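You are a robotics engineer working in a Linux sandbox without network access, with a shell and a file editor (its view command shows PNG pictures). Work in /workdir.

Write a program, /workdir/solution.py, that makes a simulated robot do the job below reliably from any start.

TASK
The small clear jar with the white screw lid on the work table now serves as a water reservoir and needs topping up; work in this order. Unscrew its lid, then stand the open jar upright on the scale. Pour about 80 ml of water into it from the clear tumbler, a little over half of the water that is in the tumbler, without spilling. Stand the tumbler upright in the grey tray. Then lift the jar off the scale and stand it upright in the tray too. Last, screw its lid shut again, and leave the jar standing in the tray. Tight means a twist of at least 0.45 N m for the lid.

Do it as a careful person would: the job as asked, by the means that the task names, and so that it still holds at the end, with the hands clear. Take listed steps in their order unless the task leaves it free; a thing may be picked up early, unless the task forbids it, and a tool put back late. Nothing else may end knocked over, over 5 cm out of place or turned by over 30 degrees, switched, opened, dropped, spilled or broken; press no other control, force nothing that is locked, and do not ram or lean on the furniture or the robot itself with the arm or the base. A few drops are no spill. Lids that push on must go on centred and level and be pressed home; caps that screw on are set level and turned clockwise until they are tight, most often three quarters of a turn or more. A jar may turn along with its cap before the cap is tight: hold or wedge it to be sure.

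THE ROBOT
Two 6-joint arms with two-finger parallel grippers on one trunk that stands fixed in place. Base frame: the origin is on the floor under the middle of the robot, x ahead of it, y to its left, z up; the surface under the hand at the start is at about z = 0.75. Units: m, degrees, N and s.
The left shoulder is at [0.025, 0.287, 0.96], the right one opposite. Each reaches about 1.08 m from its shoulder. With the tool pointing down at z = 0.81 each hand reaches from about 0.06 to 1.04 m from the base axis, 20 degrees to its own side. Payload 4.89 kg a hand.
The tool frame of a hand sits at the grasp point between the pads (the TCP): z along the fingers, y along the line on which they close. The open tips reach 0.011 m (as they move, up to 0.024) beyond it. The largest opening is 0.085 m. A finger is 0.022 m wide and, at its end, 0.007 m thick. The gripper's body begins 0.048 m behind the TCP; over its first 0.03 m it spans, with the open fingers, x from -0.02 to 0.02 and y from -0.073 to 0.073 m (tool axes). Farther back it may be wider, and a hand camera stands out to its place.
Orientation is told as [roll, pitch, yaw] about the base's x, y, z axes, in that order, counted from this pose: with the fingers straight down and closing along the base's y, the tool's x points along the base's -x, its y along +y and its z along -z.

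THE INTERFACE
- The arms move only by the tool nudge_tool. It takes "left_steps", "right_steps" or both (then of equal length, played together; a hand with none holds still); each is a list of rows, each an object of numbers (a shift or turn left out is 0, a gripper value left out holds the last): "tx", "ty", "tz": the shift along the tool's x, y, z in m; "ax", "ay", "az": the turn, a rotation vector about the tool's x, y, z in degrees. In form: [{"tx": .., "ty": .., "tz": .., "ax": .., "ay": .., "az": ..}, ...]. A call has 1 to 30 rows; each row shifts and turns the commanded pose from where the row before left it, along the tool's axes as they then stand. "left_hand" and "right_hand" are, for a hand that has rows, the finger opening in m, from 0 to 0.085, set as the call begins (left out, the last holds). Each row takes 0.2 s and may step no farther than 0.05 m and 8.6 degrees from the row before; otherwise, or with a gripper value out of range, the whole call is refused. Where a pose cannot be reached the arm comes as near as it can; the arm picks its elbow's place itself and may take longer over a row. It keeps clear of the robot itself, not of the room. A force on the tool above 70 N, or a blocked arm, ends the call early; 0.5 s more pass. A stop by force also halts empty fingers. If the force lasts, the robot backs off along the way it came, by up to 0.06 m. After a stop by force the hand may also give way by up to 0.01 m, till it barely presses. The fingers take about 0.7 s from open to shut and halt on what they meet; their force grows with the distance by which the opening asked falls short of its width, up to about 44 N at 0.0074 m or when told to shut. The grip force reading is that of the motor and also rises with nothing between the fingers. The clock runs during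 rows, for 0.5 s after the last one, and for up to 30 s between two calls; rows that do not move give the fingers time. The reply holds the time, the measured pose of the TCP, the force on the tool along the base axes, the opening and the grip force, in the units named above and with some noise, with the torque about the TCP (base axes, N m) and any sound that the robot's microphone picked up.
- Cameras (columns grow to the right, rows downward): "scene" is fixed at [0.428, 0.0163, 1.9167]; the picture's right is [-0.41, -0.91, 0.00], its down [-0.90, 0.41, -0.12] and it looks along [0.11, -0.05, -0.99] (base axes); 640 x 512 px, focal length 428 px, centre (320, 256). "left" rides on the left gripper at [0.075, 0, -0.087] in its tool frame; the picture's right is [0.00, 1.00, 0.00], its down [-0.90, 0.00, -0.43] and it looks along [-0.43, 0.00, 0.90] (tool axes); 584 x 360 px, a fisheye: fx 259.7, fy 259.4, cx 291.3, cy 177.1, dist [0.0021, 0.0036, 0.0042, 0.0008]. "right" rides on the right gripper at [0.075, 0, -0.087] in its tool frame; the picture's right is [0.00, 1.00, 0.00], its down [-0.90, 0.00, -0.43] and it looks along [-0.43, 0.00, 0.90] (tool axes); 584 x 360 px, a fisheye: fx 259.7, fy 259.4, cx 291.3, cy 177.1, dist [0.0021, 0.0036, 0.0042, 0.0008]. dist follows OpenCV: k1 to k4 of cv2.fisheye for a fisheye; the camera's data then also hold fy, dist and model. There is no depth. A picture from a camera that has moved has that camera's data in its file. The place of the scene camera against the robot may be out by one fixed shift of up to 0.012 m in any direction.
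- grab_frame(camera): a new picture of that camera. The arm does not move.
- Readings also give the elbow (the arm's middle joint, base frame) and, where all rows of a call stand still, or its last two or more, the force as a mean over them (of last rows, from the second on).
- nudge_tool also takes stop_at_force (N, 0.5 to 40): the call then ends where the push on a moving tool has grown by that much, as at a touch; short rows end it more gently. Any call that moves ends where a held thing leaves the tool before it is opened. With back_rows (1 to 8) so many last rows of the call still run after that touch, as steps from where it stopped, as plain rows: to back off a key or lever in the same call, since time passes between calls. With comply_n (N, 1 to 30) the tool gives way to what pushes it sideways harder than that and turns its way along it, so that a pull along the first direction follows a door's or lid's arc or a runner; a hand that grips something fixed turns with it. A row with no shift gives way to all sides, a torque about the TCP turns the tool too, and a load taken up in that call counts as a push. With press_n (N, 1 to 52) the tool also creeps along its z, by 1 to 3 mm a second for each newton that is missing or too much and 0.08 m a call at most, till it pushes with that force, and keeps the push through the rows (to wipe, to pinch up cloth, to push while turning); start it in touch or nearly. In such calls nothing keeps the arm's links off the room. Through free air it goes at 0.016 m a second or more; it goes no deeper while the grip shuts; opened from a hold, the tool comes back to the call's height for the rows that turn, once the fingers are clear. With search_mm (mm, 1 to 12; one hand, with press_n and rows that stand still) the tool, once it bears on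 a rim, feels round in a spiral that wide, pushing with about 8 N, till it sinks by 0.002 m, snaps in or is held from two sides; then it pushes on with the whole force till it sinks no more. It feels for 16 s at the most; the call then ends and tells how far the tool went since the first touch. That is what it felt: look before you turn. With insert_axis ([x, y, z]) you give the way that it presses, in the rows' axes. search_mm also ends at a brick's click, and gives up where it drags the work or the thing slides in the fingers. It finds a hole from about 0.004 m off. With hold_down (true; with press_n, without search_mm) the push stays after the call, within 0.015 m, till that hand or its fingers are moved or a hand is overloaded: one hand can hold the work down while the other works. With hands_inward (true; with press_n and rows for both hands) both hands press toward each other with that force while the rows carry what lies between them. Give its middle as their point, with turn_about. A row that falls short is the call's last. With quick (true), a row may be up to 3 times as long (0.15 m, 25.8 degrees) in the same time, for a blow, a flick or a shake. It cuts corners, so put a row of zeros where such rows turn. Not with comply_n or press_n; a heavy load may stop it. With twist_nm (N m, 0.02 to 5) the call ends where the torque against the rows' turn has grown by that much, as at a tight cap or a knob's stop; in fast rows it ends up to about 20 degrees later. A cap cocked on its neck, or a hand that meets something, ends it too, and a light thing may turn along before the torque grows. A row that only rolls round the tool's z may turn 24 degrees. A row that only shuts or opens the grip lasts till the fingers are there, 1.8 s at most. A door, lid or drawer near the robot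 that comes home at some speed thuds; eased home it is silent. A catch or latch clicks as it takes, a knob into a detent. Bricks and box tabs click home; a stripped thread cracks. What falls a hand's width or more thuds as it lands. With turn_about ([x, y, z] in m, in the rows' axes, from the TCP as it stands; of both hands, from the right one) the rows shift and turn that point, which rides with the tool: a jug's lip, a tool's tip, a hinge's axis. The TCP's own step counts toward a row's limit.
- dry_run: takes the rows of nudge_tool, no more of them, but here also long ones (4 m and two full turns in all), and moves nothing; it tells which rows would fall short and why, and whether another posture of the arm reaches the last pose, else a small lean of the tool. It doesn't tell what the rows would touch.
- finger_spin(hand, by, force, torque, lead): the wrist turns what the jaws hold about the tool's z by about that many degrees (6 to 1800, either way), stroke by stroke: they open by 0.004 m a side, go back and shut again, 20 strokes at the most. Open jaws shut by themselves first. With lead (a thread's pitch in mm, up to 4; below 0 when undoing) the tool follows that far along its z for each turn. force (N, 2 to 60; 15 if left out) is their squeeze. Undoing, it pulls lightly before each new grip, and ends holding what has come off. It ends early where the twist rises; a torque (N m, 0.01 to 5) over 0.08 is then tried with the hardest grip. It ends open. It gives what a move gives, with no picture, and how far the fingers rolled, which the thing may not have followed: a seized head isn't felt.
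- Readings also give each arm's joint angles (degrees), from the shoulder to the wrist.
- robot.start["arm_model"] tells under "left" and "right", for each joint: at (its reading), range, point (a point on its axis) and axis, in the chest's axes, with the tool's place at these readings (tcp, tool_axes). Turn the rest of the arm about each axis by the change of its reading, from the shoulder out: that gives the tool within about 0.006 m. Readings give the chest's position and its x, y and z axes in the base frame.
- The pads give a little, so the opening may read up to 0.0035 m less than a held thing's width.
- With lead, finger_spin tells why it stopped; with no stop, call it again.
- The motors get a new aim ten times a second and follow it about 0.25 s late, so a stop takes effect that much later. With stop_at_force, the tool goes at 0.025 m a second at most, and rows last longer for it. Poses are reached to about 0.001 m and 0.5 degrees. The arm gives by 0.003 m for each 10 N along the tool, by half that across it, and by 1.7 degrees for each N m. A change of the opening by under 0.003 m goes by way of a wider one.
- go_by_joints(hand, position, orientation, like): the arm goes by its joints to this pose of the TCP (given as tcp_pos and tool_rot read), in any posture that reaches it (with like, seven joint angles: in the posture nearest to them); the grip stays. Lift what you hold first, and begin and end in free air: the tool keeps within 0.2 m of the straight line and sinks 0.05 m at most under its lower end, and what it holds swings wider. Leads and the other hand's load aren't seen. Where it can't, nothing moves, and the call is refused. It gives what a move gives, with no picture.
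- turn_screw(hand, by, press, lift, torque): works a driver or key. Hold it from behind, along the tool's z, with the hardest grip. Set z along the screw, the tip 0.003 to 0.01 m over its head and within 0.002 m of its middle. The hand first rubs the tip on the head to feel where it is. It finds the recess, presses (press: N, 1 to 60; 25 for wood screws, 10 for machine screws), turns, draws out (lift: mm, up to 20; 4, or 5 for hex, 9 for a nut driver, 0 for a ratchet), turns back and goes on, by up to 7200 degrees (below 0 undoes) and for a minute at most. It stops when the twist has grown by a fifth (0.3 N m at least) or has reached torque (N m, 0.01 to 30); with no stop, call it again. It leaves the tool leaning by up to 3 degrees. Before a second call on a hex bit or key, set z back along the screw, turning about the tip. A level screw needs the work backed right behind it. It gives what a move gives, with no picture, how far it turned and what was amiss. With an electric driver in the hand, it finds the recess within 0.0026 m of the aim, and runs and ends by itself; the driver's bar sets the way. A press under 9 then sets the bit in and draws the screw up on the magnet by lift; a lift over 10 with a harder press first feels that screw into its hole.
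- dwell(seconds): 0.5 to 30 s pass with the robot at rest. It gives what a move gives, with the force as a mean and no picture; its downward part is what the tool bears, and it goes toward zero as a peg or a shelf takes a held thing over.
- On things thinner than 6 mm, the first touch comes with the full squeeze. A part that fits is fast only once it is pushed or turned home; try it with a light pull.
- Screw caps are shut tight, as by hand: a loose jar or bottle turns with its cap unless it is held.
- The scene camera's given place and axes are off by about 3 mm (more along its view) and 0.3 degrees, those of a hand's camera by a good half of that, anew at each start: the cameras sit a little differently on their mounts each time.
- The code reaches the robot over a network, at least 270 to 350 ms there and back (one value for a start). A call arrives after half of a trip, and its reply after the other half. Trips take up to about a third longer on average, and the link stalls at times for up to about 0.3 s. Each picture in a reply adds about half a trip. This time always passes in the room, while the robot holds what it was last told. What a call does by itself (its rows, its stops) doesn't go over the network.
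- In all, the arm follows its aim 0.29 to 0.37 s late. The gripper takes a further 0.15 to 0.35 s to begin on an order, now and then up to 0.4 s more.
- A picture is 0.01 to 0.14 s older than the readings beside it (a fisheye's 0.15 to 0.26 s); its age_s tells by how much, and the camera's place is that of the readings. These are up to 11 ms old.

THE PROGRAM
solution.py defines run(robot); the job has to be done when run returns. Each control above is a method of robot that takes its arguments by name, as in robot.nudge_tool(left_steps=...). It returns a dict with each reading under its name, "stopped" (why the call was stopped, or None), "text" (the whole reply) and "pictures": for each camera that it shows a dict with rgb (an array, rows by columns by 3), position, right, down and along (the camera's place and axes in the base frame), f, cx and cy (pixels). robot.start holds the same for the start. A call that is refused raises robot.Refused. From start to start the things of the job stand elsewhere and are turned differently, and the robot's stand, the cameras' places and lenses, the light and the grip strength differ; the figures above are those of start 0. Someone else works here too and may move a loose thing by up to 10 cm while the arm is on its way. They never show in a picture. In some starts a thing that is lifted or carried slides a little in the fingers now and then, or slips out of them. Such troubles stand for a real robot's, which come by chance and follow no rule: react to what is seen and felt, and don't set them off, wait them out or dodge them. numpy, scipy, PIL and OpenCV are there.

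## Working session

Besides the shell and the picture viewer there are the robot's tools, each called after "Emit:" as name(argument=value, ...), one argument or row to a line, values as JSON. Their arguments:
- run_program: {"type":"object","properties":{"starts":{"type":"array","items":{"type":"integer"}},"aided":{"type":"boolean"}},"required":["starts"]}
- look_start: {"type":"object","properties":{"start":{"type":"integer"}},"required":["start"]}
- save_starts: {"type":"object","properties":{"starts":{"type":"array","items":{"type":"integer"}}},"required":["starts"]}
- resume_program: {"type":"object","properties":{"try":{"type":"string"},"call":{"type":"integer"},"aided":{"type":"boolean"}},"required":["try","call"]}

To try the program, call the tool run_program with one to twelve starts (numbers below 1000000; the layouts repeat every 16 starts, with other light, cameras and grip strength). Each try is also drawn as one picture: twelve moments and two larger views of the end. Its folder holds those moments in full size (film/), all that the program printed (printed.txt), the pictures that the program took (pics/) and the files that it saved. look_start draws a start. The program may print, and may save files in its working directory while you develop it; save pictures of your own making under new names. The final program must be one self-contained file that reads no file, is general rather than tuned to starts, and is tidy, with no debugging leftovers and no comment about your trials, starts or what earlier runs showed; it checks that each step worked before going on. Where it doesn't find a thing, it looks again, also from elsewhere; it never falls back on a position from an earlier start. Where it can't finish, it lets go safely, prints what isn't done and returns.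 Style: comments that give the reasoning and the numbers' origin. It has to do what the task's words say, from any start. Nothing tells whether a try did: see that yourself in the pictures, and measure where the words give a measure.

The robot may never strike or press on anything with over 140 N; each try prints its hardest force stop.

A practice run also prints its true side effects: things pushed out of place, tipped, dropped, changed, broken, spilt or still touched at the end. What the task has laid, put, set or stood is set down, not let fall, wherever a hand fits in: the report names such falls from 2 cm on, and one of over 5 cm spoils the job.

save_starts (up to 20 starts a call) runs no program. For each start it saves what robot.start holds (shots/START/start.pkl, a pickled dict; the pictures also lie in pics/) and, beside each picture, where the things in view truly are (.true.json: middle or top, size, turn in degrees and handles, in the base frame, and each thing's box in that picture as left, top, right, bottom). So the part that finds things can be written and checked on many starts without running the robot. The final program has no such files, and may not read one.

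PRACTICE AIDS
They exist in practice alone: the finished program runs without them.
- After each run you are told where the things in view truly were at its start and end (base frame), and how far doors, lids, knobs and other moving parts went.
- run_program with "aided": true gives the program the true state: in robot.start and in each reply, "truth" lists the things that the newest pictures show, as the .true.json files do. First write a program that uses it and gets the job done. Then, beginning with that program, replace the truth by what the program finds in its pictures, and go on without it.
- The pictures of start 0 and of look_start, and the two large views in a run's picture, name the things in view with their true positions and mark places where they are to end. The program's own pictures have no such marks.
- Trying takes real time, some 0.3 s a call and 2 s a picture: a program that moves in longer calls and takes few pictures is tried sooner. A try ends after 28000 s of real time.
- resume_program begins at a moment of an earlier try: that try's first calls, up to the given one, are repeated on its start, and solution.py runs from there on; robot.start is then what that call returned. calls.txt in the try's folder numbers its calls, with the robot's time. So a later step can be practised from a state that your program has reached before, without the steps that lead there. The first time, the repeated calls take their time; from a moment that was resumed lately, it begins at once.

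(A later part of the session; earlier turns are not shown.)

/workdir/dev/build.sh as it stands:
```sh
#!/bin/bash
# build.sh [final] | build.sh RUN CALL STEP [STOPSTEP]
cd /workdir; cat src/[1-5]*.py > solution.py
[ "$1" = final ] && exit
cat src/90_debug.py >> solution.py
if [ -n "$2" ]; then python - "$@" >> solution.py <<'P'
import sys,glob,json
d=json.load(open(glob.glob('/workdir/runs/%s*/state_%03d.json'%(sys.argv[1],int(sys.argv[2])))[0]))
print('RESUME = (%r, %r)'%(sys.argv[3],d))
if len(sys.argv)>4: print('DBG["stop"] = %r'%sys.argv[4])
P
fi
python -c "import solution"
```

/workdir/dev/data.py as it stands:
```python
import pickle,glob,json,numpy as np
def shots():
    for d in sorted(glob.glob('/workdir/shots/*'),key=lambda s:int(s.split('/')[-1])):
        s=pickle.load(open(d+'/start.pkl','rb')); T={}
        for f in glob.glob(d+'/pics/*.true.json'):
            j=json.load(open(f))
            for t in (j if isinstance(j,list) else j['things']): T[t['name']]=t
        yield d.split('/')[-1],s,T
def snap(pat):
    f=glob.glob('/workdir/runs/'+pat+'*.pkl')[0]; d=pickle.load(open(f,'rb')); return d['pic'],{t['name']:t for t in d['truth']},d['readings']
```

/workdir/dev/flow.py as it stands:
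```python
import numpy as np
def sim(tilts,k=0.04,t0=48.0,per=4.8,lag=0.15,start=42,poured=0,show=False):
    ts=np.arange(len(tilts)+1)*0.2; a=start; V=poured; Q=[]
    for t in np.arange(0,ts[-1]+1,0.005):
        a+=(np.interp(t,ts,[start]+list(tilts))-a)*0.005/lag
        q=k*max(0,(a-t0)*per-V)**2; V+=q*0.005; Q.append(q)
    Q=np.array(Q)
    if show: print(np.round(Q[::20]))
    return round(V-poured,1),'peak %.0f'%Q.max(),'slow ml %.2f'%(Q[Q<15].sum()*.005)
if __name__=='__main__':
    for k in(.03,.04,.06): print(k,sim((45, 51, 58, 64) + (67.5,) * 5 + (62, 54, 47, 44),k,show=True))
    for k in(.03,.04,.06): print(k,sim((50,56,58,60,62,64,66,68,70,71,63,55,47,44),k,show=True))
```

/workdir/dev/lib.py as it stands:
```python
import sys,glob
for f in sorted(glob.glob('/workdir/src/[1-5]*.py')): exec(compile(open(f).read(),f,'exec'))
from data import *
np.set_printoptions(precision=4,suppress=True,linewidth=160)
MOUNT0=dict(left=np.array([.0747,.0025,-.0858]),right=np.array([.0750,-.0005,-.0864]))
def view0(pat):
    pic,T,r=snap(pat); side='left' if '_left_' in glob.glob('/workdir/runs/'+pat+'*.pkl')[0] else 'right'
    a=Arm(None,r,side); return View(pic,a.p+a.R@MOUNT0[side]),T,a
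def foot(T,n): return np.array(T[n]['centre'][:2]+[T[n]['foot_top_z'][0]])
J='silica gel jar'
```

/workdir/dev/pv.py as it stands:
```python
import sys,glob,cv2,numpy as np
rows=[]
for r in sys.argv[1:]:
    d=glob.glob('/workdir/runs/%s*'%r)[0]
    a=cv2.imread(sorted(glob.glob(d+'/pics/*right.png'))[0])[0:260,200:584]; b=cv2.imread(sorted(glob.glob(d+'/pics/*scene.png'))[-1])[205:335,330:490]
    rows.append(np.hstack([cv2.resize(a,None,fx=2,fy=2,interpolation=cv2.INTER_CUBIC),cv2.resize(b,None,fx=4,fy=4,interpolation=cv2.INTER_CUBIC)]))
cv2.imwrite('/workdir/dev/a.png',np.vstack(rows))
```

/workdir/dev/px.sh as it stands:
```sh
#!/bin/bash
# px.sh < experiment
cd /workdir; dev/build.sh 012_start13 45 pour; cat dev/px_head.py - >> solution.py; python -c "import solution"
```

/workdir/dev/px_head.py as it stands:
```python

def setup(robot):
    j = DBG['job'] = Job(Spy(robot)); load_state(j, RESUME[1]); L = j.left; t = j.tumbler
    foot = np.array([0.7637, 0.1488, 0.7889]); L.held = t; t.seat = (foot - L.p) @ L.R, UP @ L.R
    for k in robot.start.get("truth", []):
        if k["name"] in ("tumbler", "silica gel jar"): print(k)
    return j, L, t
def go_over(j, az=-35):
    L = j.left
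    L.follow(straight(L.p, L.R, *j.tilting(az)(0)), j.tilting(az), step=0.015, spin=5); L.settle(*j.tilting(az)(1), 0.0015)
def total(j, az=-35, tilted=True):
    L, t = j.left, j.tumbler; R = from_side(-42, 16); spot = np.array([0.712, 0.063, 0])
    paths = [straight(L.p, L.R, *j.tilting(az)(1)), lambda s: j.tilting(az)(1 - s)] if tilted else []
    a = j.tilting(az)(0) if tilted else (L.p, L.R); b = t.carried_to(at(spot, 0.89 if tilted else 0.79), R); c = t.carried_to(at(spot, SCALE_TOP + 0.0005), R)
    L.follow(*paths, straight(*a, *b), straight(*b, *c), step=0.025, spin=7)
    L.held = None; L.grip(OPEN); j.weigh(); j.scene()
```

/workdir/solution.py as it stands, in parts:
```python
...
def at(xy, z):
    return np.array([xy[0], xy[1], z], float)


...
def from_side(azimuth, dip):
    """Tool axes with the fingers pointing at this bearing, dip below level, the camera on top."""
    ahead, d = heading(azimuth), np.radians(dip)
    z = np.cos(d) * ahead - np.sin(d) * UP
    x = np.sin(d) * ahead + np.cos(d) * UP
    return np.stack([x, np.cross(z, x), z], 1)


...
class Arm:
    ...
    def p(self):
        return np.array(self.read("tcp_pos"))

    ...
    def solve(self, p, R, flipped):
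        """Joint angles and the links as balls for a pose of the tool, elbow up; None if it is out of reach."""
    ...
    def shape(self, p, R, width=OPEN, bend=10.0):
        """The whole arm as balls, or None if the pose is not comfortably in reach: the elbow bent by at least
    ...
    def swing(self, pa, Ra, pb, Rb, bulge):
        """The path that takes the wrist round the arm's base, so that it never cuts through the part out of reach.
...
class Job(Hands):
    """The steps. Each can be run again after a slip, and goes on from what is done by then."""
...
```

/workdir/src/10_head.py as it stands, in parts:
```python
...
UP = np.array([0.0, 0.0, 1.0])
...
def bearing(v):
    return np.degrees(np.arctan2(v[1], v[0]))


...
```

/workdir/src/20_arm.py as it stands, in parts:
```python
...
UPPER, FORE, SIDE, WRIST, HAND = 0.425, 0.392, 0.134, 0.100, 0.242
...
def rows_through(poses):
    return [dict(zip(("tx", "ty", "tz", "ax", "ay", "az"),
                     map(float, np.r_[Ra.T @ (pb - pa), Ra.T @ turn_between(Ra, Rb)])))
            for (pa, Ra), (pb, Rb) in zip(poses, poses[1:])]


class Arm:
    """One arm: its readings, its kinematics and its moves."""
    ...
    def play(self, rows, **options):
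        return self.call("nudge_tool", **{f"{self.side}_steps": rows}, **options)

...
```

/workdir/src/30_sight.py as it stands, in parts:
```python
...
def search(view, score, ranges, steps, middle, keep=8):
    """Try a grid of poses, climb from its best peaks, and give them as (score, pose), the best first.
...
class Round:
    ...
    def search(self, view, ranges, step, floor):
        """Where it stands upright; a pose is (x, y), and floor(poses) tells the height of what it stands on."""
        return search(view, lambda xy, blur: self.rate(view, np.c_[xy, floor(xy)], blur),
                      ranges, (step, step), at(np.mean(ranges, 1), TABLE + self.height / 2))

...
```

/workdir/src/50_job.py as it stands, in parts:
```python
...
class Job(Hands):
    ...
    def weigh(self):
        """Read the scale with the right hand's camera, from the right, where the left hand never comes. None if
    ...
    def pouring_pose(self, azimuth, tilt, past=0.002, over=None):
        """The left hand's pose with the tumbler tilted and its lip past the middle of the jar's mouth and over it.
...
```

View /workdir/dev/a.png

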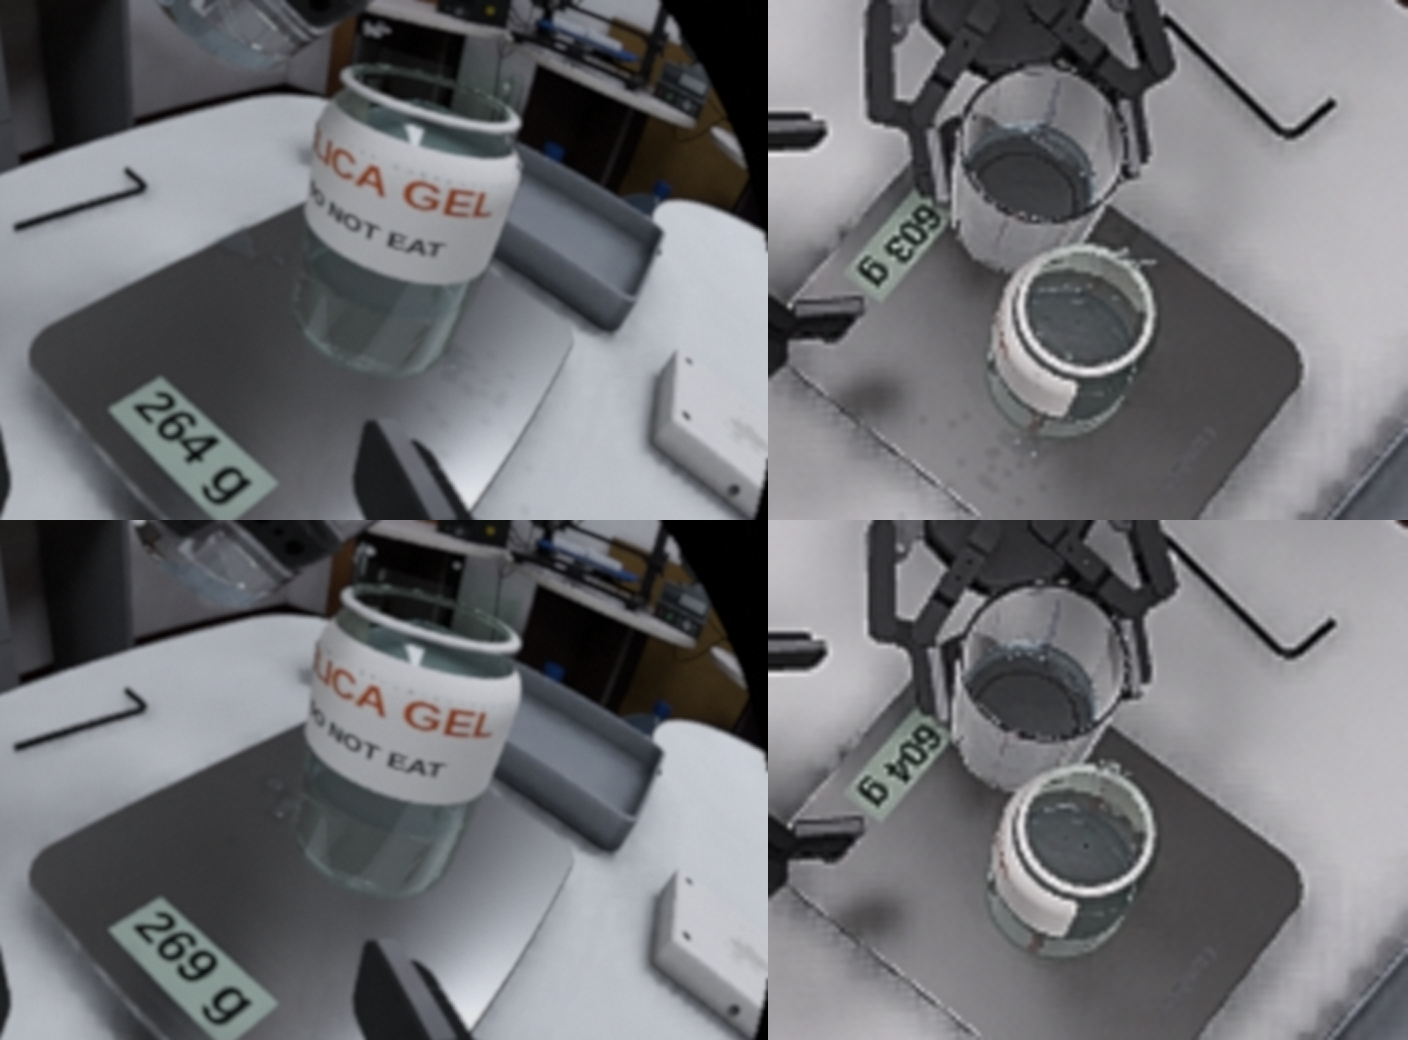

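```bash
cd /workdir/dev; python - <<'E'
from flow import *
def ramp(a,b,step): return np.linspace(a,b,1+int(np.ceil(abs(b-a)/step)))[1:]
def dip(onset,g,lead=5.3):
    peak=onset+lead+g/4.8; knee=min(onset+8,peak)
    return np.r_[ramp(42,knee,7.5),ramp(knee,peak,2.01),ramp(peak,42,8)]
print(sim((45, 51, 58, 64) + (67.5,) * 5 + (62, 54, 47, 44),.065),sim((49,56,58,60,62,64,66,68,70,71,63,55,47,44),.065))
for lead in (5.3,5,4.6):
  print(lead,np.round(dip(48,80,lead),1))
  for P in (0,30,50,60,66,70,73):
    print('  ',P,80-P,sim(dip(48+P/4.8,80-P,lead),.065,poured=P))
E
dev=/workdir/dev; $dev/px.sh <<'E'
def ramp(a,b,step): return np.linspace(a,b,1+int(np.ceil(abs(b-a)/step)))[1:]
def dip(onset,g,lead=5.3):
    peak=onset+lead+g/4.8; knee=min(onset+8,peak)
    return np.r_[ramp(42,knee,7.5),ramp(knee,peak,2.01),ramp(peak,42,8)]
def run(robot):
    j, L, t = setup(robot); go_over(j)
    L.play(rows_through([(L.p, L.R)] + [j.pouring_pose(-35, a, -0.004) for a in dip(48, 68)]))
    g = j.weigh() - 184
    L.play(rows_through([(L.p, L.R)] + [j.pouring_pose(-35, a, -0.004) for a in dip(48 + 68 / 4.8, 80 - g)]))
    j.weigh(); total(j)
E
```

```text
(np.float64(79.5), 'peak 112', 'slow ml 1.82') (np.float64(85.2), 'peak 59', 'slow ml 1.14')
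5.3 [49. 56. 58. 60. 62. 64. 66. 68. 70. 63. 56. 49. 42.]
   0 80 (np.float64(77.5), 'peak 59', 'slow ml 1.20')
   30 50 (np.float64(47.4), 'peak 58', 'slow ml 1.10')
   50 30 (np.float64(26.5), 'peak 55', 'slow ml 1.14')
   60 20 (np.float64(15.1), 'peak 51', 'slow ml 1.18')
   66 14 (np.float64(12.5), 'peak 43', 'slow ml 1.15')
   70 10 (np.float64(3.3), 'peak 18', 'slow ml 1.59')
   73 7 (np.float64(2.2), 'peak 13', 'slow ml 2.23')
5 [49.  56.  58.  59.9 61.9 63.8 65.8 67.7 69.7 62.8 55.8 48.9 42. ]
   0 80 (np.float64(76.4), 'peak 58', 'slow ml 1.18')
   30 50 (np.float64(46.4), 'peak 57', 'slow ml 1.15')
   50 30 (np.float64(25.8), 'peak 54', 'slow ml 1.17')
   60 20 (np.float64(14.5), 'peak 49', 'slow ml 1.19')
   66 14 (np.float64(4.5), 'peak 23', 'slow ml 1.33')
   70 10 (np.float64(2.9), 'peak 16', 'slow ml 1.90')
   73 7 (np.float64(1.8), 'peak 11', 'slow ml 1.85')
4.6 [49.  56.  57.9 59.8 61.7 63.6 65.5 67.4 69.3 62.4 55.6 48.8 42. ]
   0 80 (np.float64(74.9), 'peak 58', 'slow ml 1.24')
   30 50 (np.float64(45.1), 'peak 56', 'slow ml 1.18')
   50 30 (np.float64(24.8), 'peak 52', 'slow ml 1.17')
   60 20 (np.float64(13.8), 'peak 47', 'slow ml 1.16')
   66 14 (np.float64(3.8), 'peak 20', 'slow ml 1.41')
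   70 10 (np.float64(2.3), 'peak 13', 'slow ml 2.28')
   73 7 (np.float64(1.4), 'peak 9', 'slow ml 1.39')
```

Emit:
resume_program(
  try="012_start13",
  call=58,
)

```text
start 13: the program ran to its end; ended at 178 s after 9 calls; force stops 0; side effects: none; picture: runs/017_start13/film.png
truly, at the start (base frame, m): silica gel jar middle [0.501, -0.207, 0.809], turned -143.0 degrees; kitchen scale pan top [0.778, 0.01, 0.768], turned -90.0 degrees; tumbler middle [0.557, 0.004, 0.796], turned -173.0 degrees; print tray top [1.002, 0.027, 0.753], turned 86.0 degrees; lid middle [0.501, -0.207, 0.864], turned -143.0 degrees; printed gear middle [0.69, -0.232, 0.759], turned -56.0 degrees; printed gear middle [0.738, -0.225, 0.759], turned -73.0 degrees; printed gear middle [0.71, -0.18, 0.759], turned -90.0 degrees; pliers middle [0.738, -0.458, 0.758], turned -20.0 degrees; hex key middle [0.75, 0.21, 0.752], turned -10.0 degrees; kitchen scale tare button middle [0.674, -0.045, 0.769], slid to -0.0 (shut 0.0, open 0.002); sanding block middle [0.71, -0.57, 0.765], turned 5.0 degrees; kitchen scale middle [0.76, 0.01, 0.759], turned -90.0 degrees
truly, at the end (base frame, m): silica gel jar middle [0.774, 0.006, 0.827], turned -88.0 degrees; kitchen scale pan top [0.778, 0.01, 0.768], turned -90.0 degrees; tumbler middle [0.714, 0.064, 0.814], turned 173.0 degrees; print tray top [1.002, 0.027, 0.753], turned 86.0 degrees; kitchen scale tare button middle [0.674, -0.045, 0.769], slid to -0.0 (shut 0.0, open 0.002); kitchen scale middle [0.76, 0.01, 0.759], turned -90.0 degrees; hex key middle [0.75, 0.21, 0.752], turned -10.0 degrees; printed gear middle [0.71, -0.18, 0.759], turned -90.0 degrees; printed gear middle [0.69, -0.232, 0.759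], turned -56.0 degrees; printed gear middle [0.738, -0.225, 0.759], turned -73.0 degrees; lid middle [0.482, 0.2, 0.757], turned 137.0 degrees; printed block middle [0.885, -0.19, 0.761], turned -86.0 degrees
truly, parts that move: kitchen scale tare button slides from 0 (shut) to 2 (open) mm: -0 at the start, -0 to -0 on the way, -0 at the end
[ 46 161.2]   L 18  p [0.7689, 0.0621, 0.9232] w 0.0763 F [0.0, 0.4, -4.5] Tz -0.01  
[ 47 164.6]   L 12  p [0.7691, 0.0669, 0.9169] w 0.0763 F [-0.2, -0.8, -3.4] Tz 0.02  
[ 48 164.6] PIC right
[ 48 164.6] weigh 252 cpu 0.4
[ 49 168.2]   L 8  p [0.7657, 0.068, 0.9166] w 0.0763 F [0.0, -0.9, -2.4] Tz 0.0  
[ 50 168.2] PIC right
[ 50 168.2] weigh 261 cpu 0.4
[ 51 174.9]   L 24  p [0.7136, 0.0638, 0.8209] w 0.0763 F [0.7, -1.0, -1.9] Tz -0.03  
[ 52 176.5]   L 1 {'left_hand': 0.085} p [0.7136, 0.0638, 0.8204] w 0.0852 F [-0.3, -0.1, 0.4] Tz -0.02  
[ 53 176.5] PIC right
[ 53 176.5] weigh 604 cpu 0.4
[ 54 176.5] PIC scene
```

```bash
cd /workdir; sed -i "s/right.png'))\[0\]/right.png'))[-2]/" dev/pv.py; python dev/pv.py 017
```

```text
(no output)
```

View /workdir/dev/a.png

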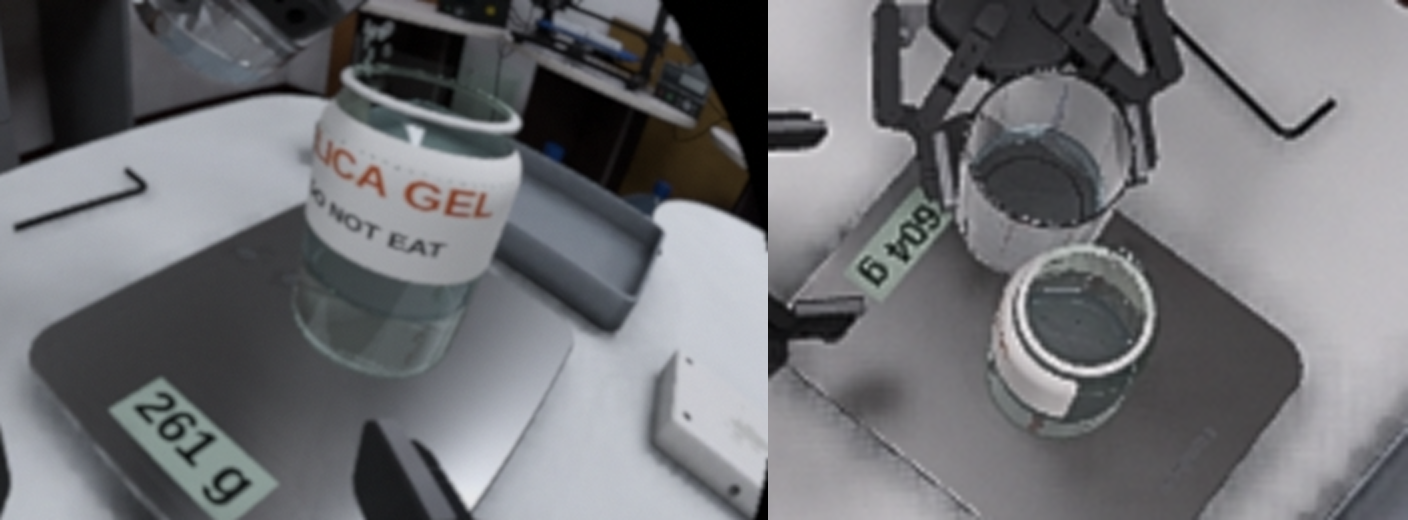

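```bash
cd /workdir; cat src/[1-5]*.py > solution.py; cat >> solution.py <<'E'

def run(robot):
    import json
    j = Job(robot); a = j.right; rng = np.random.default_rng(0); out = []
    while len(out) < 220:
        R = from_side(rng.uniform(-70, 80), rng.choice([1, 1, 6, 16, 30])); p = np.array([rng.uniform(0.26, 0.52), rng.uniform(-0.52, 0.15), 0.80])
        top = at(p, 0.95)
        if a.shape(top, R, bend=3) is None or a.solve(p, R, True) is None: continue
        way = a.swing(a.p, a.R, top, R, 0)
        if any(a.shape(*way(s)) is None for s in np.linspace(0.1, 1, 10)): continue
        r = robot.dry_run(right_steps=rows_through([way(s) for s in np.linspace(0, 1, 6)] + [(p, R)]))
        out.append((p.tolist(), R.tolist(), r["text"]))
    json.dump(out, open("dry.json", "w"))
E
```

```text
(no output)
```

Emit:
resume_program(
  try="012_start1",
  call=3,
)

```text
start 1: the program ran to its end; ended at 99 s after 220 calls; force stops 0; side effects: none; picture: runs/018_start1/film.png
truly, at the start (base frame, m): silica gel jar middle [0.401, -0.178, 0.809], turned -79.0 degrees; kitchen scale pan top [0.728, 0.11, 0.768], turned -90.0 degrees; tumbler middle [0.458, 0.12, 0.796], turned -22.0 degrees; print tray top [0.935, 0.23, 0.753], turned -90.0 degrees; lid middle [0.401, -0.178, 0.864], turned -79.0 degrees; hex key middle [0.7, 0.31, 0.752], turned -10.0 degrees; printed gear middle [0.64, -0.132, 0.759], turned -56.0 degrees; printed gear middle [0.66, -0.08, 0.759], turned -90.0 degrees; printed gear middle [0.688, -0.125, 0.759], turned -73.0 degrees; pliers middle [0.688, -0.357, 0.758], turned -20.0 degrees
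truly, at the end (base frame, m): silica gel jar middle [0.401, -0.178, 0.809], turned -79.0 degrees; kitchen scale pan top [0.728, 0.11, 0.768], turned -90.0 degrees; tumbler middle [0.458, 0.12, 0.796], turned -22.0 degrees; print tray top [0.935, 0.23, 0.753], turned -90.0 degrees; lid middle [0.401, -0.178, 0.864], turned -79.0 degrees; printed gear middle [0.64, -0.132, 0.759], turned -56.0 degrees; printed gear middle [0.66, -0.08, 0.759], turned -90.0 degrees; hex key middle [0.7, 0.31, 0.752], turned -10.0 degrees; printed gear middle [0.688, -0.125, 0.759], turned -73.0 degrees; kitchen scale tare button middle [0.624, 0.055, 0.769], slid to -0.0 (shut 0.0, open 0.002); pliers middle [0.688, -0.357, 0.758], turned -20.0 degrees
truly, parts that move: kitchen scale tare button slides from 0 (shut) to 2 (open) mm: -0 at the start, -0 to -0 on the way, -0 at the end
```

```bash
cd /workdir/dev; cat > t1.py <<'E'
from lib import *
import re
D=json.load(open(glob.glob('/workdir/runs/018*/dry.json')[0])); a=Arm(None,{'right_joint angles':[0,0,0,0,0,-1,0]},'right')
rows=[]
for p,R,t in D:
    p,R=np.array(p),np.array(R); m=re.search(r"\(row (\d+): (.*?); short by ([\d.]+) m",t)
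    row,why,d=(int(m[1]),m[2],float(m[3])) if m else (0,'ok',0)
    q=p+d*UP*(row==6); w3=q-HAND*R[:,2]; J_=a.solve(q,R,True)[0]
    mine=next((z for z in np.arange(0.95,0.7995,-.002) if a.shape(at(p,z),R,bend=3) is None),0.8)
    rows.append((why,row,round(w3[0],3),round(w3[1],3),round(w3[2],3),'z',round(q[2],3),'mine',round(mine,3),'az',round(bearing(R[:,2])),'dip',round(-np.degrees(np.arcsin(R[2,2]))),np.round(J_).tolist()))
for r in sorted(rows):
    if r[0]!='ok' or r[8]>.801: print(*r)
print(sum(r[0]=='ok' for r in rows))
E
python t1.py
```

```text
ok 0 0.215 -0.143 0.804 z 0.8 mine 0.818 az 67 dip 1 [36.0, 38.0, 138.0, 85.0, -58.0, -1.0]
ok 0 0.221 -0.189 0.804 z 0.8 mine 0.818 az 65 dip 1 [27.0, 38.0, 144.0, 90.0, -52.0, -1.0]
ok 0 0.225 -0.235 0.825 z 0.8 mine 0.802 az 44 dip 6 [15.0, 33.0, 149.0, 85.0, -62.0, -3.0]
ok 0 0.227 -0.178 0.825 z 0.8 mine 0.802 az 72 dip 6 [28.0, 34.0, 140.0, 76.0, -47.0, -6.0]
ok 0 0.23 -0.1 0.804 z 0.8 mine 0.818 az 74 dip 1 [40.0, 39.0, 131.0, 78.0, -57.0, -1.0]
ok 0 0.231 -0.061 0.804 z 0.8 mine 0.818 az 9 dip 1 [45.0, 41.0, 125.0, 74.0, -125.0, 1.0]
ok 0 0.232 -0.254 0.804 z 0.8 mine 0.818 az 31 dip 1 [10.0, 39.0, 151.0, 99.0, -68.0, -0.0]
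ok 0 0.232 -0.207 0.804 z 0.8 mine 0.818 az 5 dip 1 [22.0, 38.0, 145.0, 92.0, -107.0, 0.0]
ok 0 0.232 -0.134 0.804 z 0.8 mine 0.818 az 32 dip 1 [35.0, 38.0, 135.0, 83.0, -93.0, 0.0]
ok 0 0.233 -0.179 0.804 z 0.8 mine 0.818 az 76 dip 1 [28.0, 38.0, 141.0, 87.0, -42.0, -1.0]
ok 0 0.235 -0.285 0.804 z 0.8 mine 0.818 az -12 dip 1 [0.0, 40.0, 154.0, 103.0, -102.0, 0.0]
ok 0 0.235 -0.169 0.825 z 0.8 mine 0.802 az 0 dip 6 [29.0, 34.0, 139.0, 76.0, -119.0, 3.0]
ok 0 0.236 -0.246 0.825 z 0.8 mine 0.802 az -10 dip 6 [12.0, 33.0, 149.0, 85.0, -112.0, 2.0]
ok 0 0.237 -0.135 0.825 z 0.8 mine 0.802 az 33 dip 6 [35.0, 35.0, 134.0, 73.0, -91.0, 0.0]
ok 0 0.237 -0.067 0.804 z 0.8 mine 0.818 az 62 dip 1 [44.0, 40.0, 125.0, 75.0, -71.0, -0.0]
ok 0 0.239 -0.264 0.804 z 0.8 mine 0.818 az 30 dip 1 [7.0, 39.0, 151.0, 99.0, -67.0, -0.0]
ok 0 0.24 -0.321 0.825 z 0.8 mine 0.802 az -5 dip 6 [-12.0, 35.0, 156.0, 95.0, -83.0, -1.0]
ok 0 0.242 -0.087 0.804 z 0.8 mine 0.818 az -4 dip 1 [41.0, 40.0, 128.0, 76.0, -135.0, 1.0]
ok 0 0.246 -0.135 0.804 z 0.8 mine 0.818 az -19 dip 1 [34.0, 38.0, 134.0, 81.0, -143.0, 1.0]
ok 0 0.247 -0.26 0.825 z 0.8 mine 0.802 az 16 dip 6 [8.0, 33.0, 149.0, 86.0, -82.0, -1.0]
ok 0 0.247 -0.188 0.804 z 0.8 mine 0.818 az -9 dip 1 [24.0, 38.0, 141.0, 88.0, -124.0, 1.0]
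ok 0 0.25 -0.268 0.804 z 0.8 mine 0.818 az -5 dip 1 [5.0, 39.0, 150.0, 98.0, -100.0, 0.0]
ok 0 0.25 -0.053 0.804 z 0.8 mine 0.818 az 39 dip 1 [44.0, 41.0, 122.0, 72.0, -95.0, 0.0]
ok 0 0.256 -0.488 0.804 z 0.8 mine 0.818 az -4 dip 1 [-59.0, 42.0, 156.0, 106.0, -35.0, -1.0]
ok 0 0.256 -0.171 0.804 z 0.8 mine 0.818 az 54 dip 1 [27.0, 38.0, 138.0, 85.0, -63.0, -1.0]
ok 0 0.258 -0.224 0.825 z 0.8 mine 0.802 az 6 dip 6 [16.0, 33.0, 144.0, 81.0, -100.0, 1.0]
ok 0 0.259 -0.453 0.825 z 0.8 mine 0.802 az -9 dip 6 [-51.0, 35.0, 157.0, 94.0, -48.0, -5.0]
ok 0 0.259 -0.032 0.804 z 0.8 mine 0.818 az -2 dip 1 [45.0, 42.0, 118.0, 69.0, -137.0, 1.0]
ok 0 0.26 -0.194 0.825 z 0.8 mine 0.802 az -28 dip 6 [22.0, 34.0, 139.0, 73.0, -140.0, 7.0]
ok 0 0.266 -0.325 0.804 z 0.8 mine 0.818 az 38 dip 1 [-11.0, 40.0, 153.0, 101.0, -41.0, -1.0]
ok 0 0.267 -0.437 0.804 z 0.8 mine 0.818 az -13 dip 1 [-45.0, 42.0, 156.0, 107.0, -58.0, -1.0]
ok 0 0.267 -0.244 0.804 z 0.8 mine 0.818 az 72 dip 1 [11.0, 38.0, 145.0, 91.0, -29.0, -2.0]
ok 0 0.269 -0.365 0.804 z 0.8 mine 0.818 az 20 dip 1 [-24.0, 41.0, 155.0, 104.0, -46.0, -1.0]
ok 0 0.27 -0.183 0.804 z 0.8 mine 0.818 az -7 dip 1 [23.0, 38.0, 138.0, 85.0, -120.0, 1.0]
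ok 0 0.271 -0.049 0.825 z 0.8 mine 0.802 az 33 dip 6 [42.0, 39.0, 119.0, 62.0, -99.0, 1.0]
ok 0 0.272 -0.322 0.804 z 0.8 mine 0.818 az -38 dip 1 [-10.0, 39.0, 152.0, 100.0, -118.0, 1.0]
ok 0 0.273 -0.223 0.804 z 0.8 mine 0.818 az 64 dip 1 [15.0, 38.0, 142.0, 89.0, -41.0, -1.0]
ok 0 0.273 -0.141 0.804 z 0.8 mine 0.818 az 32 dip 1 [30.0, 39.0, 132.0, 80.0, -88.0, -0.0]
ok 0 0.275 -0.232 0.804 z 0.8 mine 0.818 az 64 dip 1 [13.0, 38.0, 143.0, 89.0, -39.0, -1.0]
ok 0 0.276 -0.366 0.804 z 0.8 mine 0.818 az -28 dip 1 [-23.0, 40.0, 154.0, 103.0, -95.0, 0.0]
ok 0 0.276 -0.293 0.804 z 0.8 mine 0.818 az 35 dip 1 [-2.0, 38.0, 149.0, 96.0, -53.0, -1.0]
ok 0 0.277 -0.131 0.804 z 0.8 mine 0.818 az -5 dip 1 [31.0, 39.0, 131.0, 78.0, -126.0, 1.0]
ok 0 0.28 -0.435 0.804 z 0.8 mine 0.818 az -8 dip 1 [-41.0, 40.0, 154.0, 103.0, -56.0, -1.0]
ok 0 0.281 -0.393 0.804 z 0.8 mine 0.818 az 17 dip 1 [-30.0, 40.0, 154.0, 102.0, -43.0, -1.0]
ok 0 0.282 -0.335 0.825 z 0.8 mine 0.802 az 24 dip 6 [-13.0, 33.0, 150.0, 86.0, -53.0, -5.0]
ok 0 0.286 -0.252 0.825 z 0.8 mine 0.802 az 47 dip 6 [8.0, 33.0, 143.0, 78.0, -52.0, -5.0]
ok 0 0.288 -0.371 0.804 z 0.8 mine 0.818 az 24 dip 1 [-23.0, 39.0, 152.0, 100.0, -43.0, -1.0]
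ok 0 0.291 -0.26 0.825 z 0.8 mine 0.802 az 62 dip 6 [6.0, 34.0, 142.0, 75.0, -34.0, -9.0]
ok 0 0.296 -0.366 0.825 z 0.8 mine 0.802 az -26 dip 6 [-21.0, 33.0, 150.0, 87.0, -95.0, 1.0]
ok 0 0.307 -0.292 0.804 z 0.8 mine 0.818 az -38 dip 1 [-1.0, 38.0, 144.0, 91.0, -127.0, 1.0]
ok 0 0.308 -0.336 0.804 z 0.8 mine 0.818 az 41 dip 1 [-12.0, 38.0, 147.0, 93.0, -37.0, -1.0]
ok 0 0.314 -0.331 0.825 z 0.8 mine 0.802 az -34 dip 6 [-11.0, 33.0, 145.0, 82.0, -113.0, 3.0]
ok 0 0.314 -0.132 0.825 z 0.8 mine 0.802 az 65 dip 6 [28.0, 37.0, 126.0, 65.0, -53.0, -5.0]
ok 0 0.316 -0.184 0.804 z 0.8 mine 0.818 az 34 dip 1 [20.0, 39.0, 133.0, 81.0, -76.0, -0.0]
ok 0 0.318 -0.095 0.804 z 0.8 mine 0.818 az 36 dip 1 [33.0, 41.0, 122.0, 72.0, -87.0, -0.0]
ok 0 0.322 -0.286 0.825 z 0.8 mine 0.802 az 36 dip 6 [-0.0, 33.0, 141.0, 77.0, -55.0, -4.0]
ok 0 0.322 -0.185 0.825 z 0.8 mine 0.802 az 76 dip 6 [20.0, 36.0, 130.0, 65.0, -34.0, -9.0]
ok 0 0.322 -0.098 0.804 z 0.8 mine 0.818 az 54 dip 1 [32.0, 41.0, 122.0, 72.0, -68.0, -0.0]
ok 0 0.325 -0.279 0.804 z 0.8 mine 0.818 az 69 dip 1 [2.0, 38.0, 140.0, 86.0, -23.0, -2.0]
ok 0 0.325 -0.13 0.825 z 0.8 mine 0.802 az 71 dip 6 [28.0, 38.0, 124.0, 63.0, -47.0, -6.0]
ok 0 0.34 -0.222 0.804 z 0.8 mine 0.818 az 56 dip 1 [12.0, 39.0, 134.0, 81.0, -46.0, -1.0]
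ok 0 0.348 -0.304 0.804 z 0.8 mine 0.818 az 52 dip 1 [-4.0, 38.0, 139.0, 85.0, -34.0, -1.0]
ok 0 0.351 -0.311 0.804 z 0.8 mine 0.818 az -47 dip 1 [-5.0, 38.0, 139.0, 86.0, -132.0, 1.0]
ok 0 0.36 -0.09 0.804 z 0.8 mine 0.818 az 52 dip 1 [30.0, 43.0, 117.0, 68.0, -68.0, -0.0]
ok 0 0.393 -0.096 0.804 z 0.8 mine 0.818 az 69 dip 1 [27.0, 44.0, 113.0, 66.0, -49.0, -1.0]
ok 0 0.422 -0.117 0.804 z 0.8 mine 0.818 az 73 dip 1 [23.0, 45.0, 112.0, 65.0, -40.0, -1.0]
the arm would meet the robot's body 4 0.233 -0.454 0.867 z 0.8 mine 0.94 az -1 dip 16 [-61.0, 25.0, 157.0, 63.0, -34.0, -25.0]
the arm would meet the robot's body 5 0.197 -0.291 0.804 z 0.8 mine 0.926 az 43 dip 1 [-2.0, 45.0, 160.0, 114.0, -45.0, -1.0]
the arm would meet the robot's body 5 0.221 -0.307 0.804 z 0.8 mine 0.9 az -33 dip 1 [-8.0, 44.0, 158.0, 111.0, -115.0, 0.0]
the arm would meet the robot's body 5 0.226 -0.322 0.804 z 0.8 mine 0.914 az -36 dip 1 [-13.0, 44.0, 159.0, 112.0, -113.0, 0.0]
the arm would meet the robot's body 6 0.04 -0.209 0.857 z 0.853 mine 0.818 az 14 dip 1 [56.0, 24.0, 157.0, 89.0, -132.0, 1.0]
the arm would meet the robot's body 6 0.054 0.032 0.867 z 0.842 mine 0.802 az 27 dip 6 [73.0, 36.0, 114.0, 51.0, -136.0, 6.0]
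the arm would meet the robot's body 6 0.055 -0.136 0.857 z 0.853 mine 0.818 az 31 dip 1 [63.0, 26.0, 144.0, 79.0, -122.0, 1.0]
the arm would meet the robot's body 6 0.064 -0.216 0.846 z 0.842 mine 0.818 az 23 dip 1 [48.0, 28.0, 158.0, 95.0, -115.0, 0.0]
the arm would meet the robot's body 6 0.065 -0.125 0.867 z 0.842 mine 0.802 az 28 dip 6 [62.0, 25.0, 141.0, 68.0, -123.0, 4.0]
the arm would meet the robot's body 6 0.067 -0.149 0.886 z 0.819 mine 0.8 az 15 dip 16 [59.0, 22.0, 141.0, 51.0, -132.0, 15.0]
the arm would meet the robot's body 6 0.076 -0.067 0.846 z 0.842 mine 0.818 az 15 dip 1 [65.0, 31.0, 133.0, 72.0, -141.0, 1.0]
the arm would meet the robot's body 6 0.081 -0.048 0.852 z 0.827 mine 0.802 az 17 dip 6 [66.0, 32.0, 127.0, 61.0, -139.0, 7.0]
the arm would meet the robot's body 6 0.086 -0.189 0.852 z 0.827 mine 0.802 az 19 dip 6 [48.0, 26.0, 152.0, 80.0, -119.0, 3.0]
the arm would meet the robot's body 6 0.092 -0.178 0.846 z 0.842 mine 0.818 az 30 dip 1 [49.0, 27.0, 151.0, 87.0, -110.0, 0.0]
the arm would meet the robot's body 6 0.094 -0.222 0.846 z 0.842 mine 0.868 az 2 dip 1 [38.0, 28.0, 159.0, 96.0, -126.0, 1.0]
the arm would meet the robot's body 6 0.097 -0.169 0.846 z 0.842 mine 0.818 az 29 dip 1 [50.0, 27.0, 149.0, 86.0, -111.0, 0.0]
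the arm would meet the robot's body 6 0.103 -0.161 0.852 z 0.827 mine 0.802 az 36 dip 6 [50.0, 26.0, 147.0, 77.0, -104.0, 1.0]
the arm would meet the robot's body 6 0.112 -0.169 0.844 z 0.84 mine 0.818 az 31 dip 1 [47.0, 28.0, 149.0, 86.0, -106.0, 0.0]
the arm would meet the robot's body 6 0.113 -0.155 0.842 z 0.838 mine 0.818 az 26 dip 1 [49.0, 29.0, 146.0, 84.0, -113.0, 0.0]
the arm would meet the robot's body 6 0.119 0.007 0.842 z 0.817 mine 0.802 az 21 dip 6 [64.0, 38.0, 117.0, 57.0, -133.0, 6.0]
the arm would meet the robot's body 6 0.134 -0.03 0.842 z 0.817 mine 0.802 az 14 dip 6 [60.0, 35.0, 123.0, 60.0, -135.0, 6.0]
the arm would meet the robot's body 6 0.134 -0.002 0.84 z 0.815 mine 0.802 az 19 dip 6 [61.0, 37.0, 119.0, 58.0, -132.0, 5.0]
the arm would meet the robot's body 6 0.135 -0.23 0.841 z 0.837 mine 0.818 az 22 dip 1 [28.0, 30.0, 158.0, 97.0, -96.0, 0.0]
the arm would meet the robot's body 6 0.136 -0.096 0.841 z 0.837 mine 0.818 az 0 dip 1 [53.0, 31.0, 136.0, 76.0, -143.0, 1.0]
the arm would meet the robot's body 6 0.145 -0.144 0.838 z 0.834 mine 0.818 az 53 dip 1 [45.0, 30.0, 143.0, 82.0, -83.0, -0.0]
the arm would meet the robot's body 6 0.148 -0.253 1.005 z 0.884 mine 0.848 az 28 dip 30 [17.0, -12.0, 148.0, 16.0, -80.0, -6.0]
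the arm would meet the robot's body 6 0.148 -0.186 0.838 z 0.834 mine 0.818 az 44 dip 1 [37.0, 29.0, 150.0, 88.0, -83.0, -0.0]
the arm would meet the robot's body 6 0.151 -0.172 0.838 z 0.834 mine 0.818 az 60 dip 1 [39.0, 30.0, 148.0, 86.0, -69.0, -0.0]
the arm would meet the robot's body 6 0.155 -0.228 0.841 z 0.837 mine 0.818 az 43 dip 1 [25.0, 29.0, 156.0, 95.0, -72.0, -0.0]
the arm would meet the robot's body 6 0.159 -0.006 0.841 z 0.837 mine 0.818 az 8 dip 1 [58.0, 36.0, 120.0, 65.0, -140.0, 1.0]
the arm would meet the robot's body 6 0.163 -0.222 0.838 z 0.834 mine 0.818 az 57 dip 1 [26.0, 30.0, 155.0, 93.0, -59.0, -1.0]
the arm would meet the robot's body 6 0.167 -0.139 0.841 z 0.837 mine 0.818 az 17 dip 1 [43.0, 30.0, 141.0, 80.0, -116.0, 0.0]
the arm would meet the robot's body 6 0.169 -0.126 0.841 z 0.837 mine 0.818 az -9 dip 1 [44.0, 30.0, 139.0, 78.0, -143.0, 1.0]
the arm would meet the robot's body 6 0.171 -0.209 0.838 z 0.834 mine 0.818 az 44 dip 1 [28.0, 29.0, 152.0, 90.0, -74.0, -0.0]
the arm would meet the robot's body 6 0.174 -0.052 0.841 z 0.837 mine 0.818 az 18 dip 1 [52.0, 34.0, 127.0, 70.0, -125.0, 1.0]
the arm would meet the robot's body 6 0.178 -0.237 0.839 z 0.814 mine 0.802 az -16 dip 6 [19.0, 30.0, 154.0, 86.0, -125.0, 4.0]
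the arm would meet the robot's body 6 0.178 -0.135 0.835 z 0.81 mine 0.802 az 53 dip 6 [42.0, 32.0, 139.0, 74.0, -79.0, -1.0]
the arm would meet the robot's body 6 0.18 -0.254 0.837 z 0.833 mine 0.818 az 46 dip 1 [13.0, 31.0, 158.0, 98.0, -57.0, -1.0]
the arm would meet the robot's body 6 0.183 -0.242 0.838 z 0.813 mine 0.802 az -6 dip 6 [17.0, 30.0, 155.0, 88.0, -113.0, 3.0]
the arm would meet the robot's body 6 0.183 -0.199 0.838 z 0.834 mine 0.818 az 32 dip 1 [29.0, 29.0, 149.0, 88.0, -87.0, -0.0]
the arm would meet the robot's body 6 0.184 -0.13 0.834 z 0.809 mine 0.802 az 55 dip 6 [42.0, 32.0, 138.0, 74.0, -77.0, -1.0]
the arm would meet the robot's body 6 0.186 0.004 0.837 z 0.833 mine 0.818 az 15 dip 1 [56.0, 38.0, 118.0, 64.0, -131.0, 1.0]
the arm would meet the robot's body 6 0.188 -0.325 1.068 z 0.947 mine 0.94 az -11 dip 30 [-20.0, -30.0, 146.0, -4.0, -81.0, -5.0]
the arm would meet the robot's body 6 0.189 -0.295 1.013 z 0.892 mine 0.872 az 47 dip 30 [-4.0, -10.0, 148.0, 5.0, -47.0, -32.0]
the arm would meet the robot's body 6 0.189 -0.125 0.833 z 0.829 mine 0.818 az 64 dip 1 [42.0, 32.0, 138.0, 79.0, -68.0, -0.0]
the arm would meet the robot's body 6 0.192 -0.183 0.83 z 0.826 mine 0.818 az 69 dip 1 [31.0, 32.0, 146.0, 86.0, -52.0, -1.0]
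the arm would meet the robot's body 6 0.194 -0.126 0.834 z 0.809 mine 0.802 az 36 dip 6 [41.0, 33.0, 136.0, 73.0, -95.0, 1.0]
the arm would meet the robot's body 6 0.2 -0.144 0.837 z 0.833 mine 0.818 az 29 dip 1 [37.0, 31.0, 140.0, 80.0, -98.0, 0.0]
the arm would meet the robot's body 6 0.204 -0.299 1.002 z 0.881 mine 0.8 az -43 dip 30 [-5.0, -9.0, 148.0, 13.0, -122.0, 21.0]
the arm would meet the robot's body 6 0.207 -0.25 0.833 z 0.808 mine 0.802 az -14 dip 6 [13.0, 31.0, 153.0, 87.0, -116.0, 3.0]
the arm would meet the robot's body 6 0.211 -0.362 1.066 z 0.945 mine 0.934 az -45 dip 30 [-35.0, -29.0, 146.0, -3.0, -99.0, 5.0]
the arm would meet the robot's body 6 0.214 -0.299 0.976 z 0.909 mine 0.8 az 32 dip 16 [-5.0, -8.0, 151.0, 33.0, -54.0, -12.0]
the arm would meet the robot's body 6 0.214 -0.156 0.83 z 0.826 mine 0.818 az -7 dip 1 [34.0, 32.0, 140.0, 81.0, -131.0, 1.0]
the arm would meet the robot's body 6 0.215 -0.211 0.829 z 0.804 mine 0.802 az 17 dip 6 [22.0, 32.0, 147.0, 83.0, -95.0, 1.0]
the arm would meet the robot's body 6 0.216 -0.219 0.828 z 0.824 mine 0.818 az 22 dip 1 [20.0, 32.0, 149.0, 90.0, -88.0, -0.0]
the arm would meet the robot's body 6 0.218 -0.19 0.828 z 0.824 mine 0.818 az -3 dip 1 [27.0, 32.0, 145.0, 86.0, -119.0, 1.0]
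the arm would meet the robot's body 6 0.221 -0.019 0.818 z 0.814 mine 0.818 az 40 dip 1 [50.0, 40.0, 119.0, 68.0, -100.0, 0.0]
the arm would meet the robot's body 6 0.222 -0.38 1.048 z 0.927 mine 0.922 az 7 dip 30 [-40.0, -21.0, 147.0, -4.0, -51.0, -28.0]
the arm would meet the robot's body 6 0.234 -0.448 1.027 z 0.906 mine 0.91 az 17 dip 30 [-58.0, -3.0, 147.0, -12.0, -33.0, -63.0]
the arm would meet the robot's body 6 0.235 -0.362 1.017 z 0.95 mine 0.924 az 9 dip 16 [-28.0, -19.0, 149.0, 20.0, -54.0, -12.0]
the arm would meet the robot's body 6 0.246 -0.369 0.979 z 0.858 mine 0.8 az 8 dip 30 [-29.0, -3.0, 149.0, 20.0, -59.0, -20.0]
159
```

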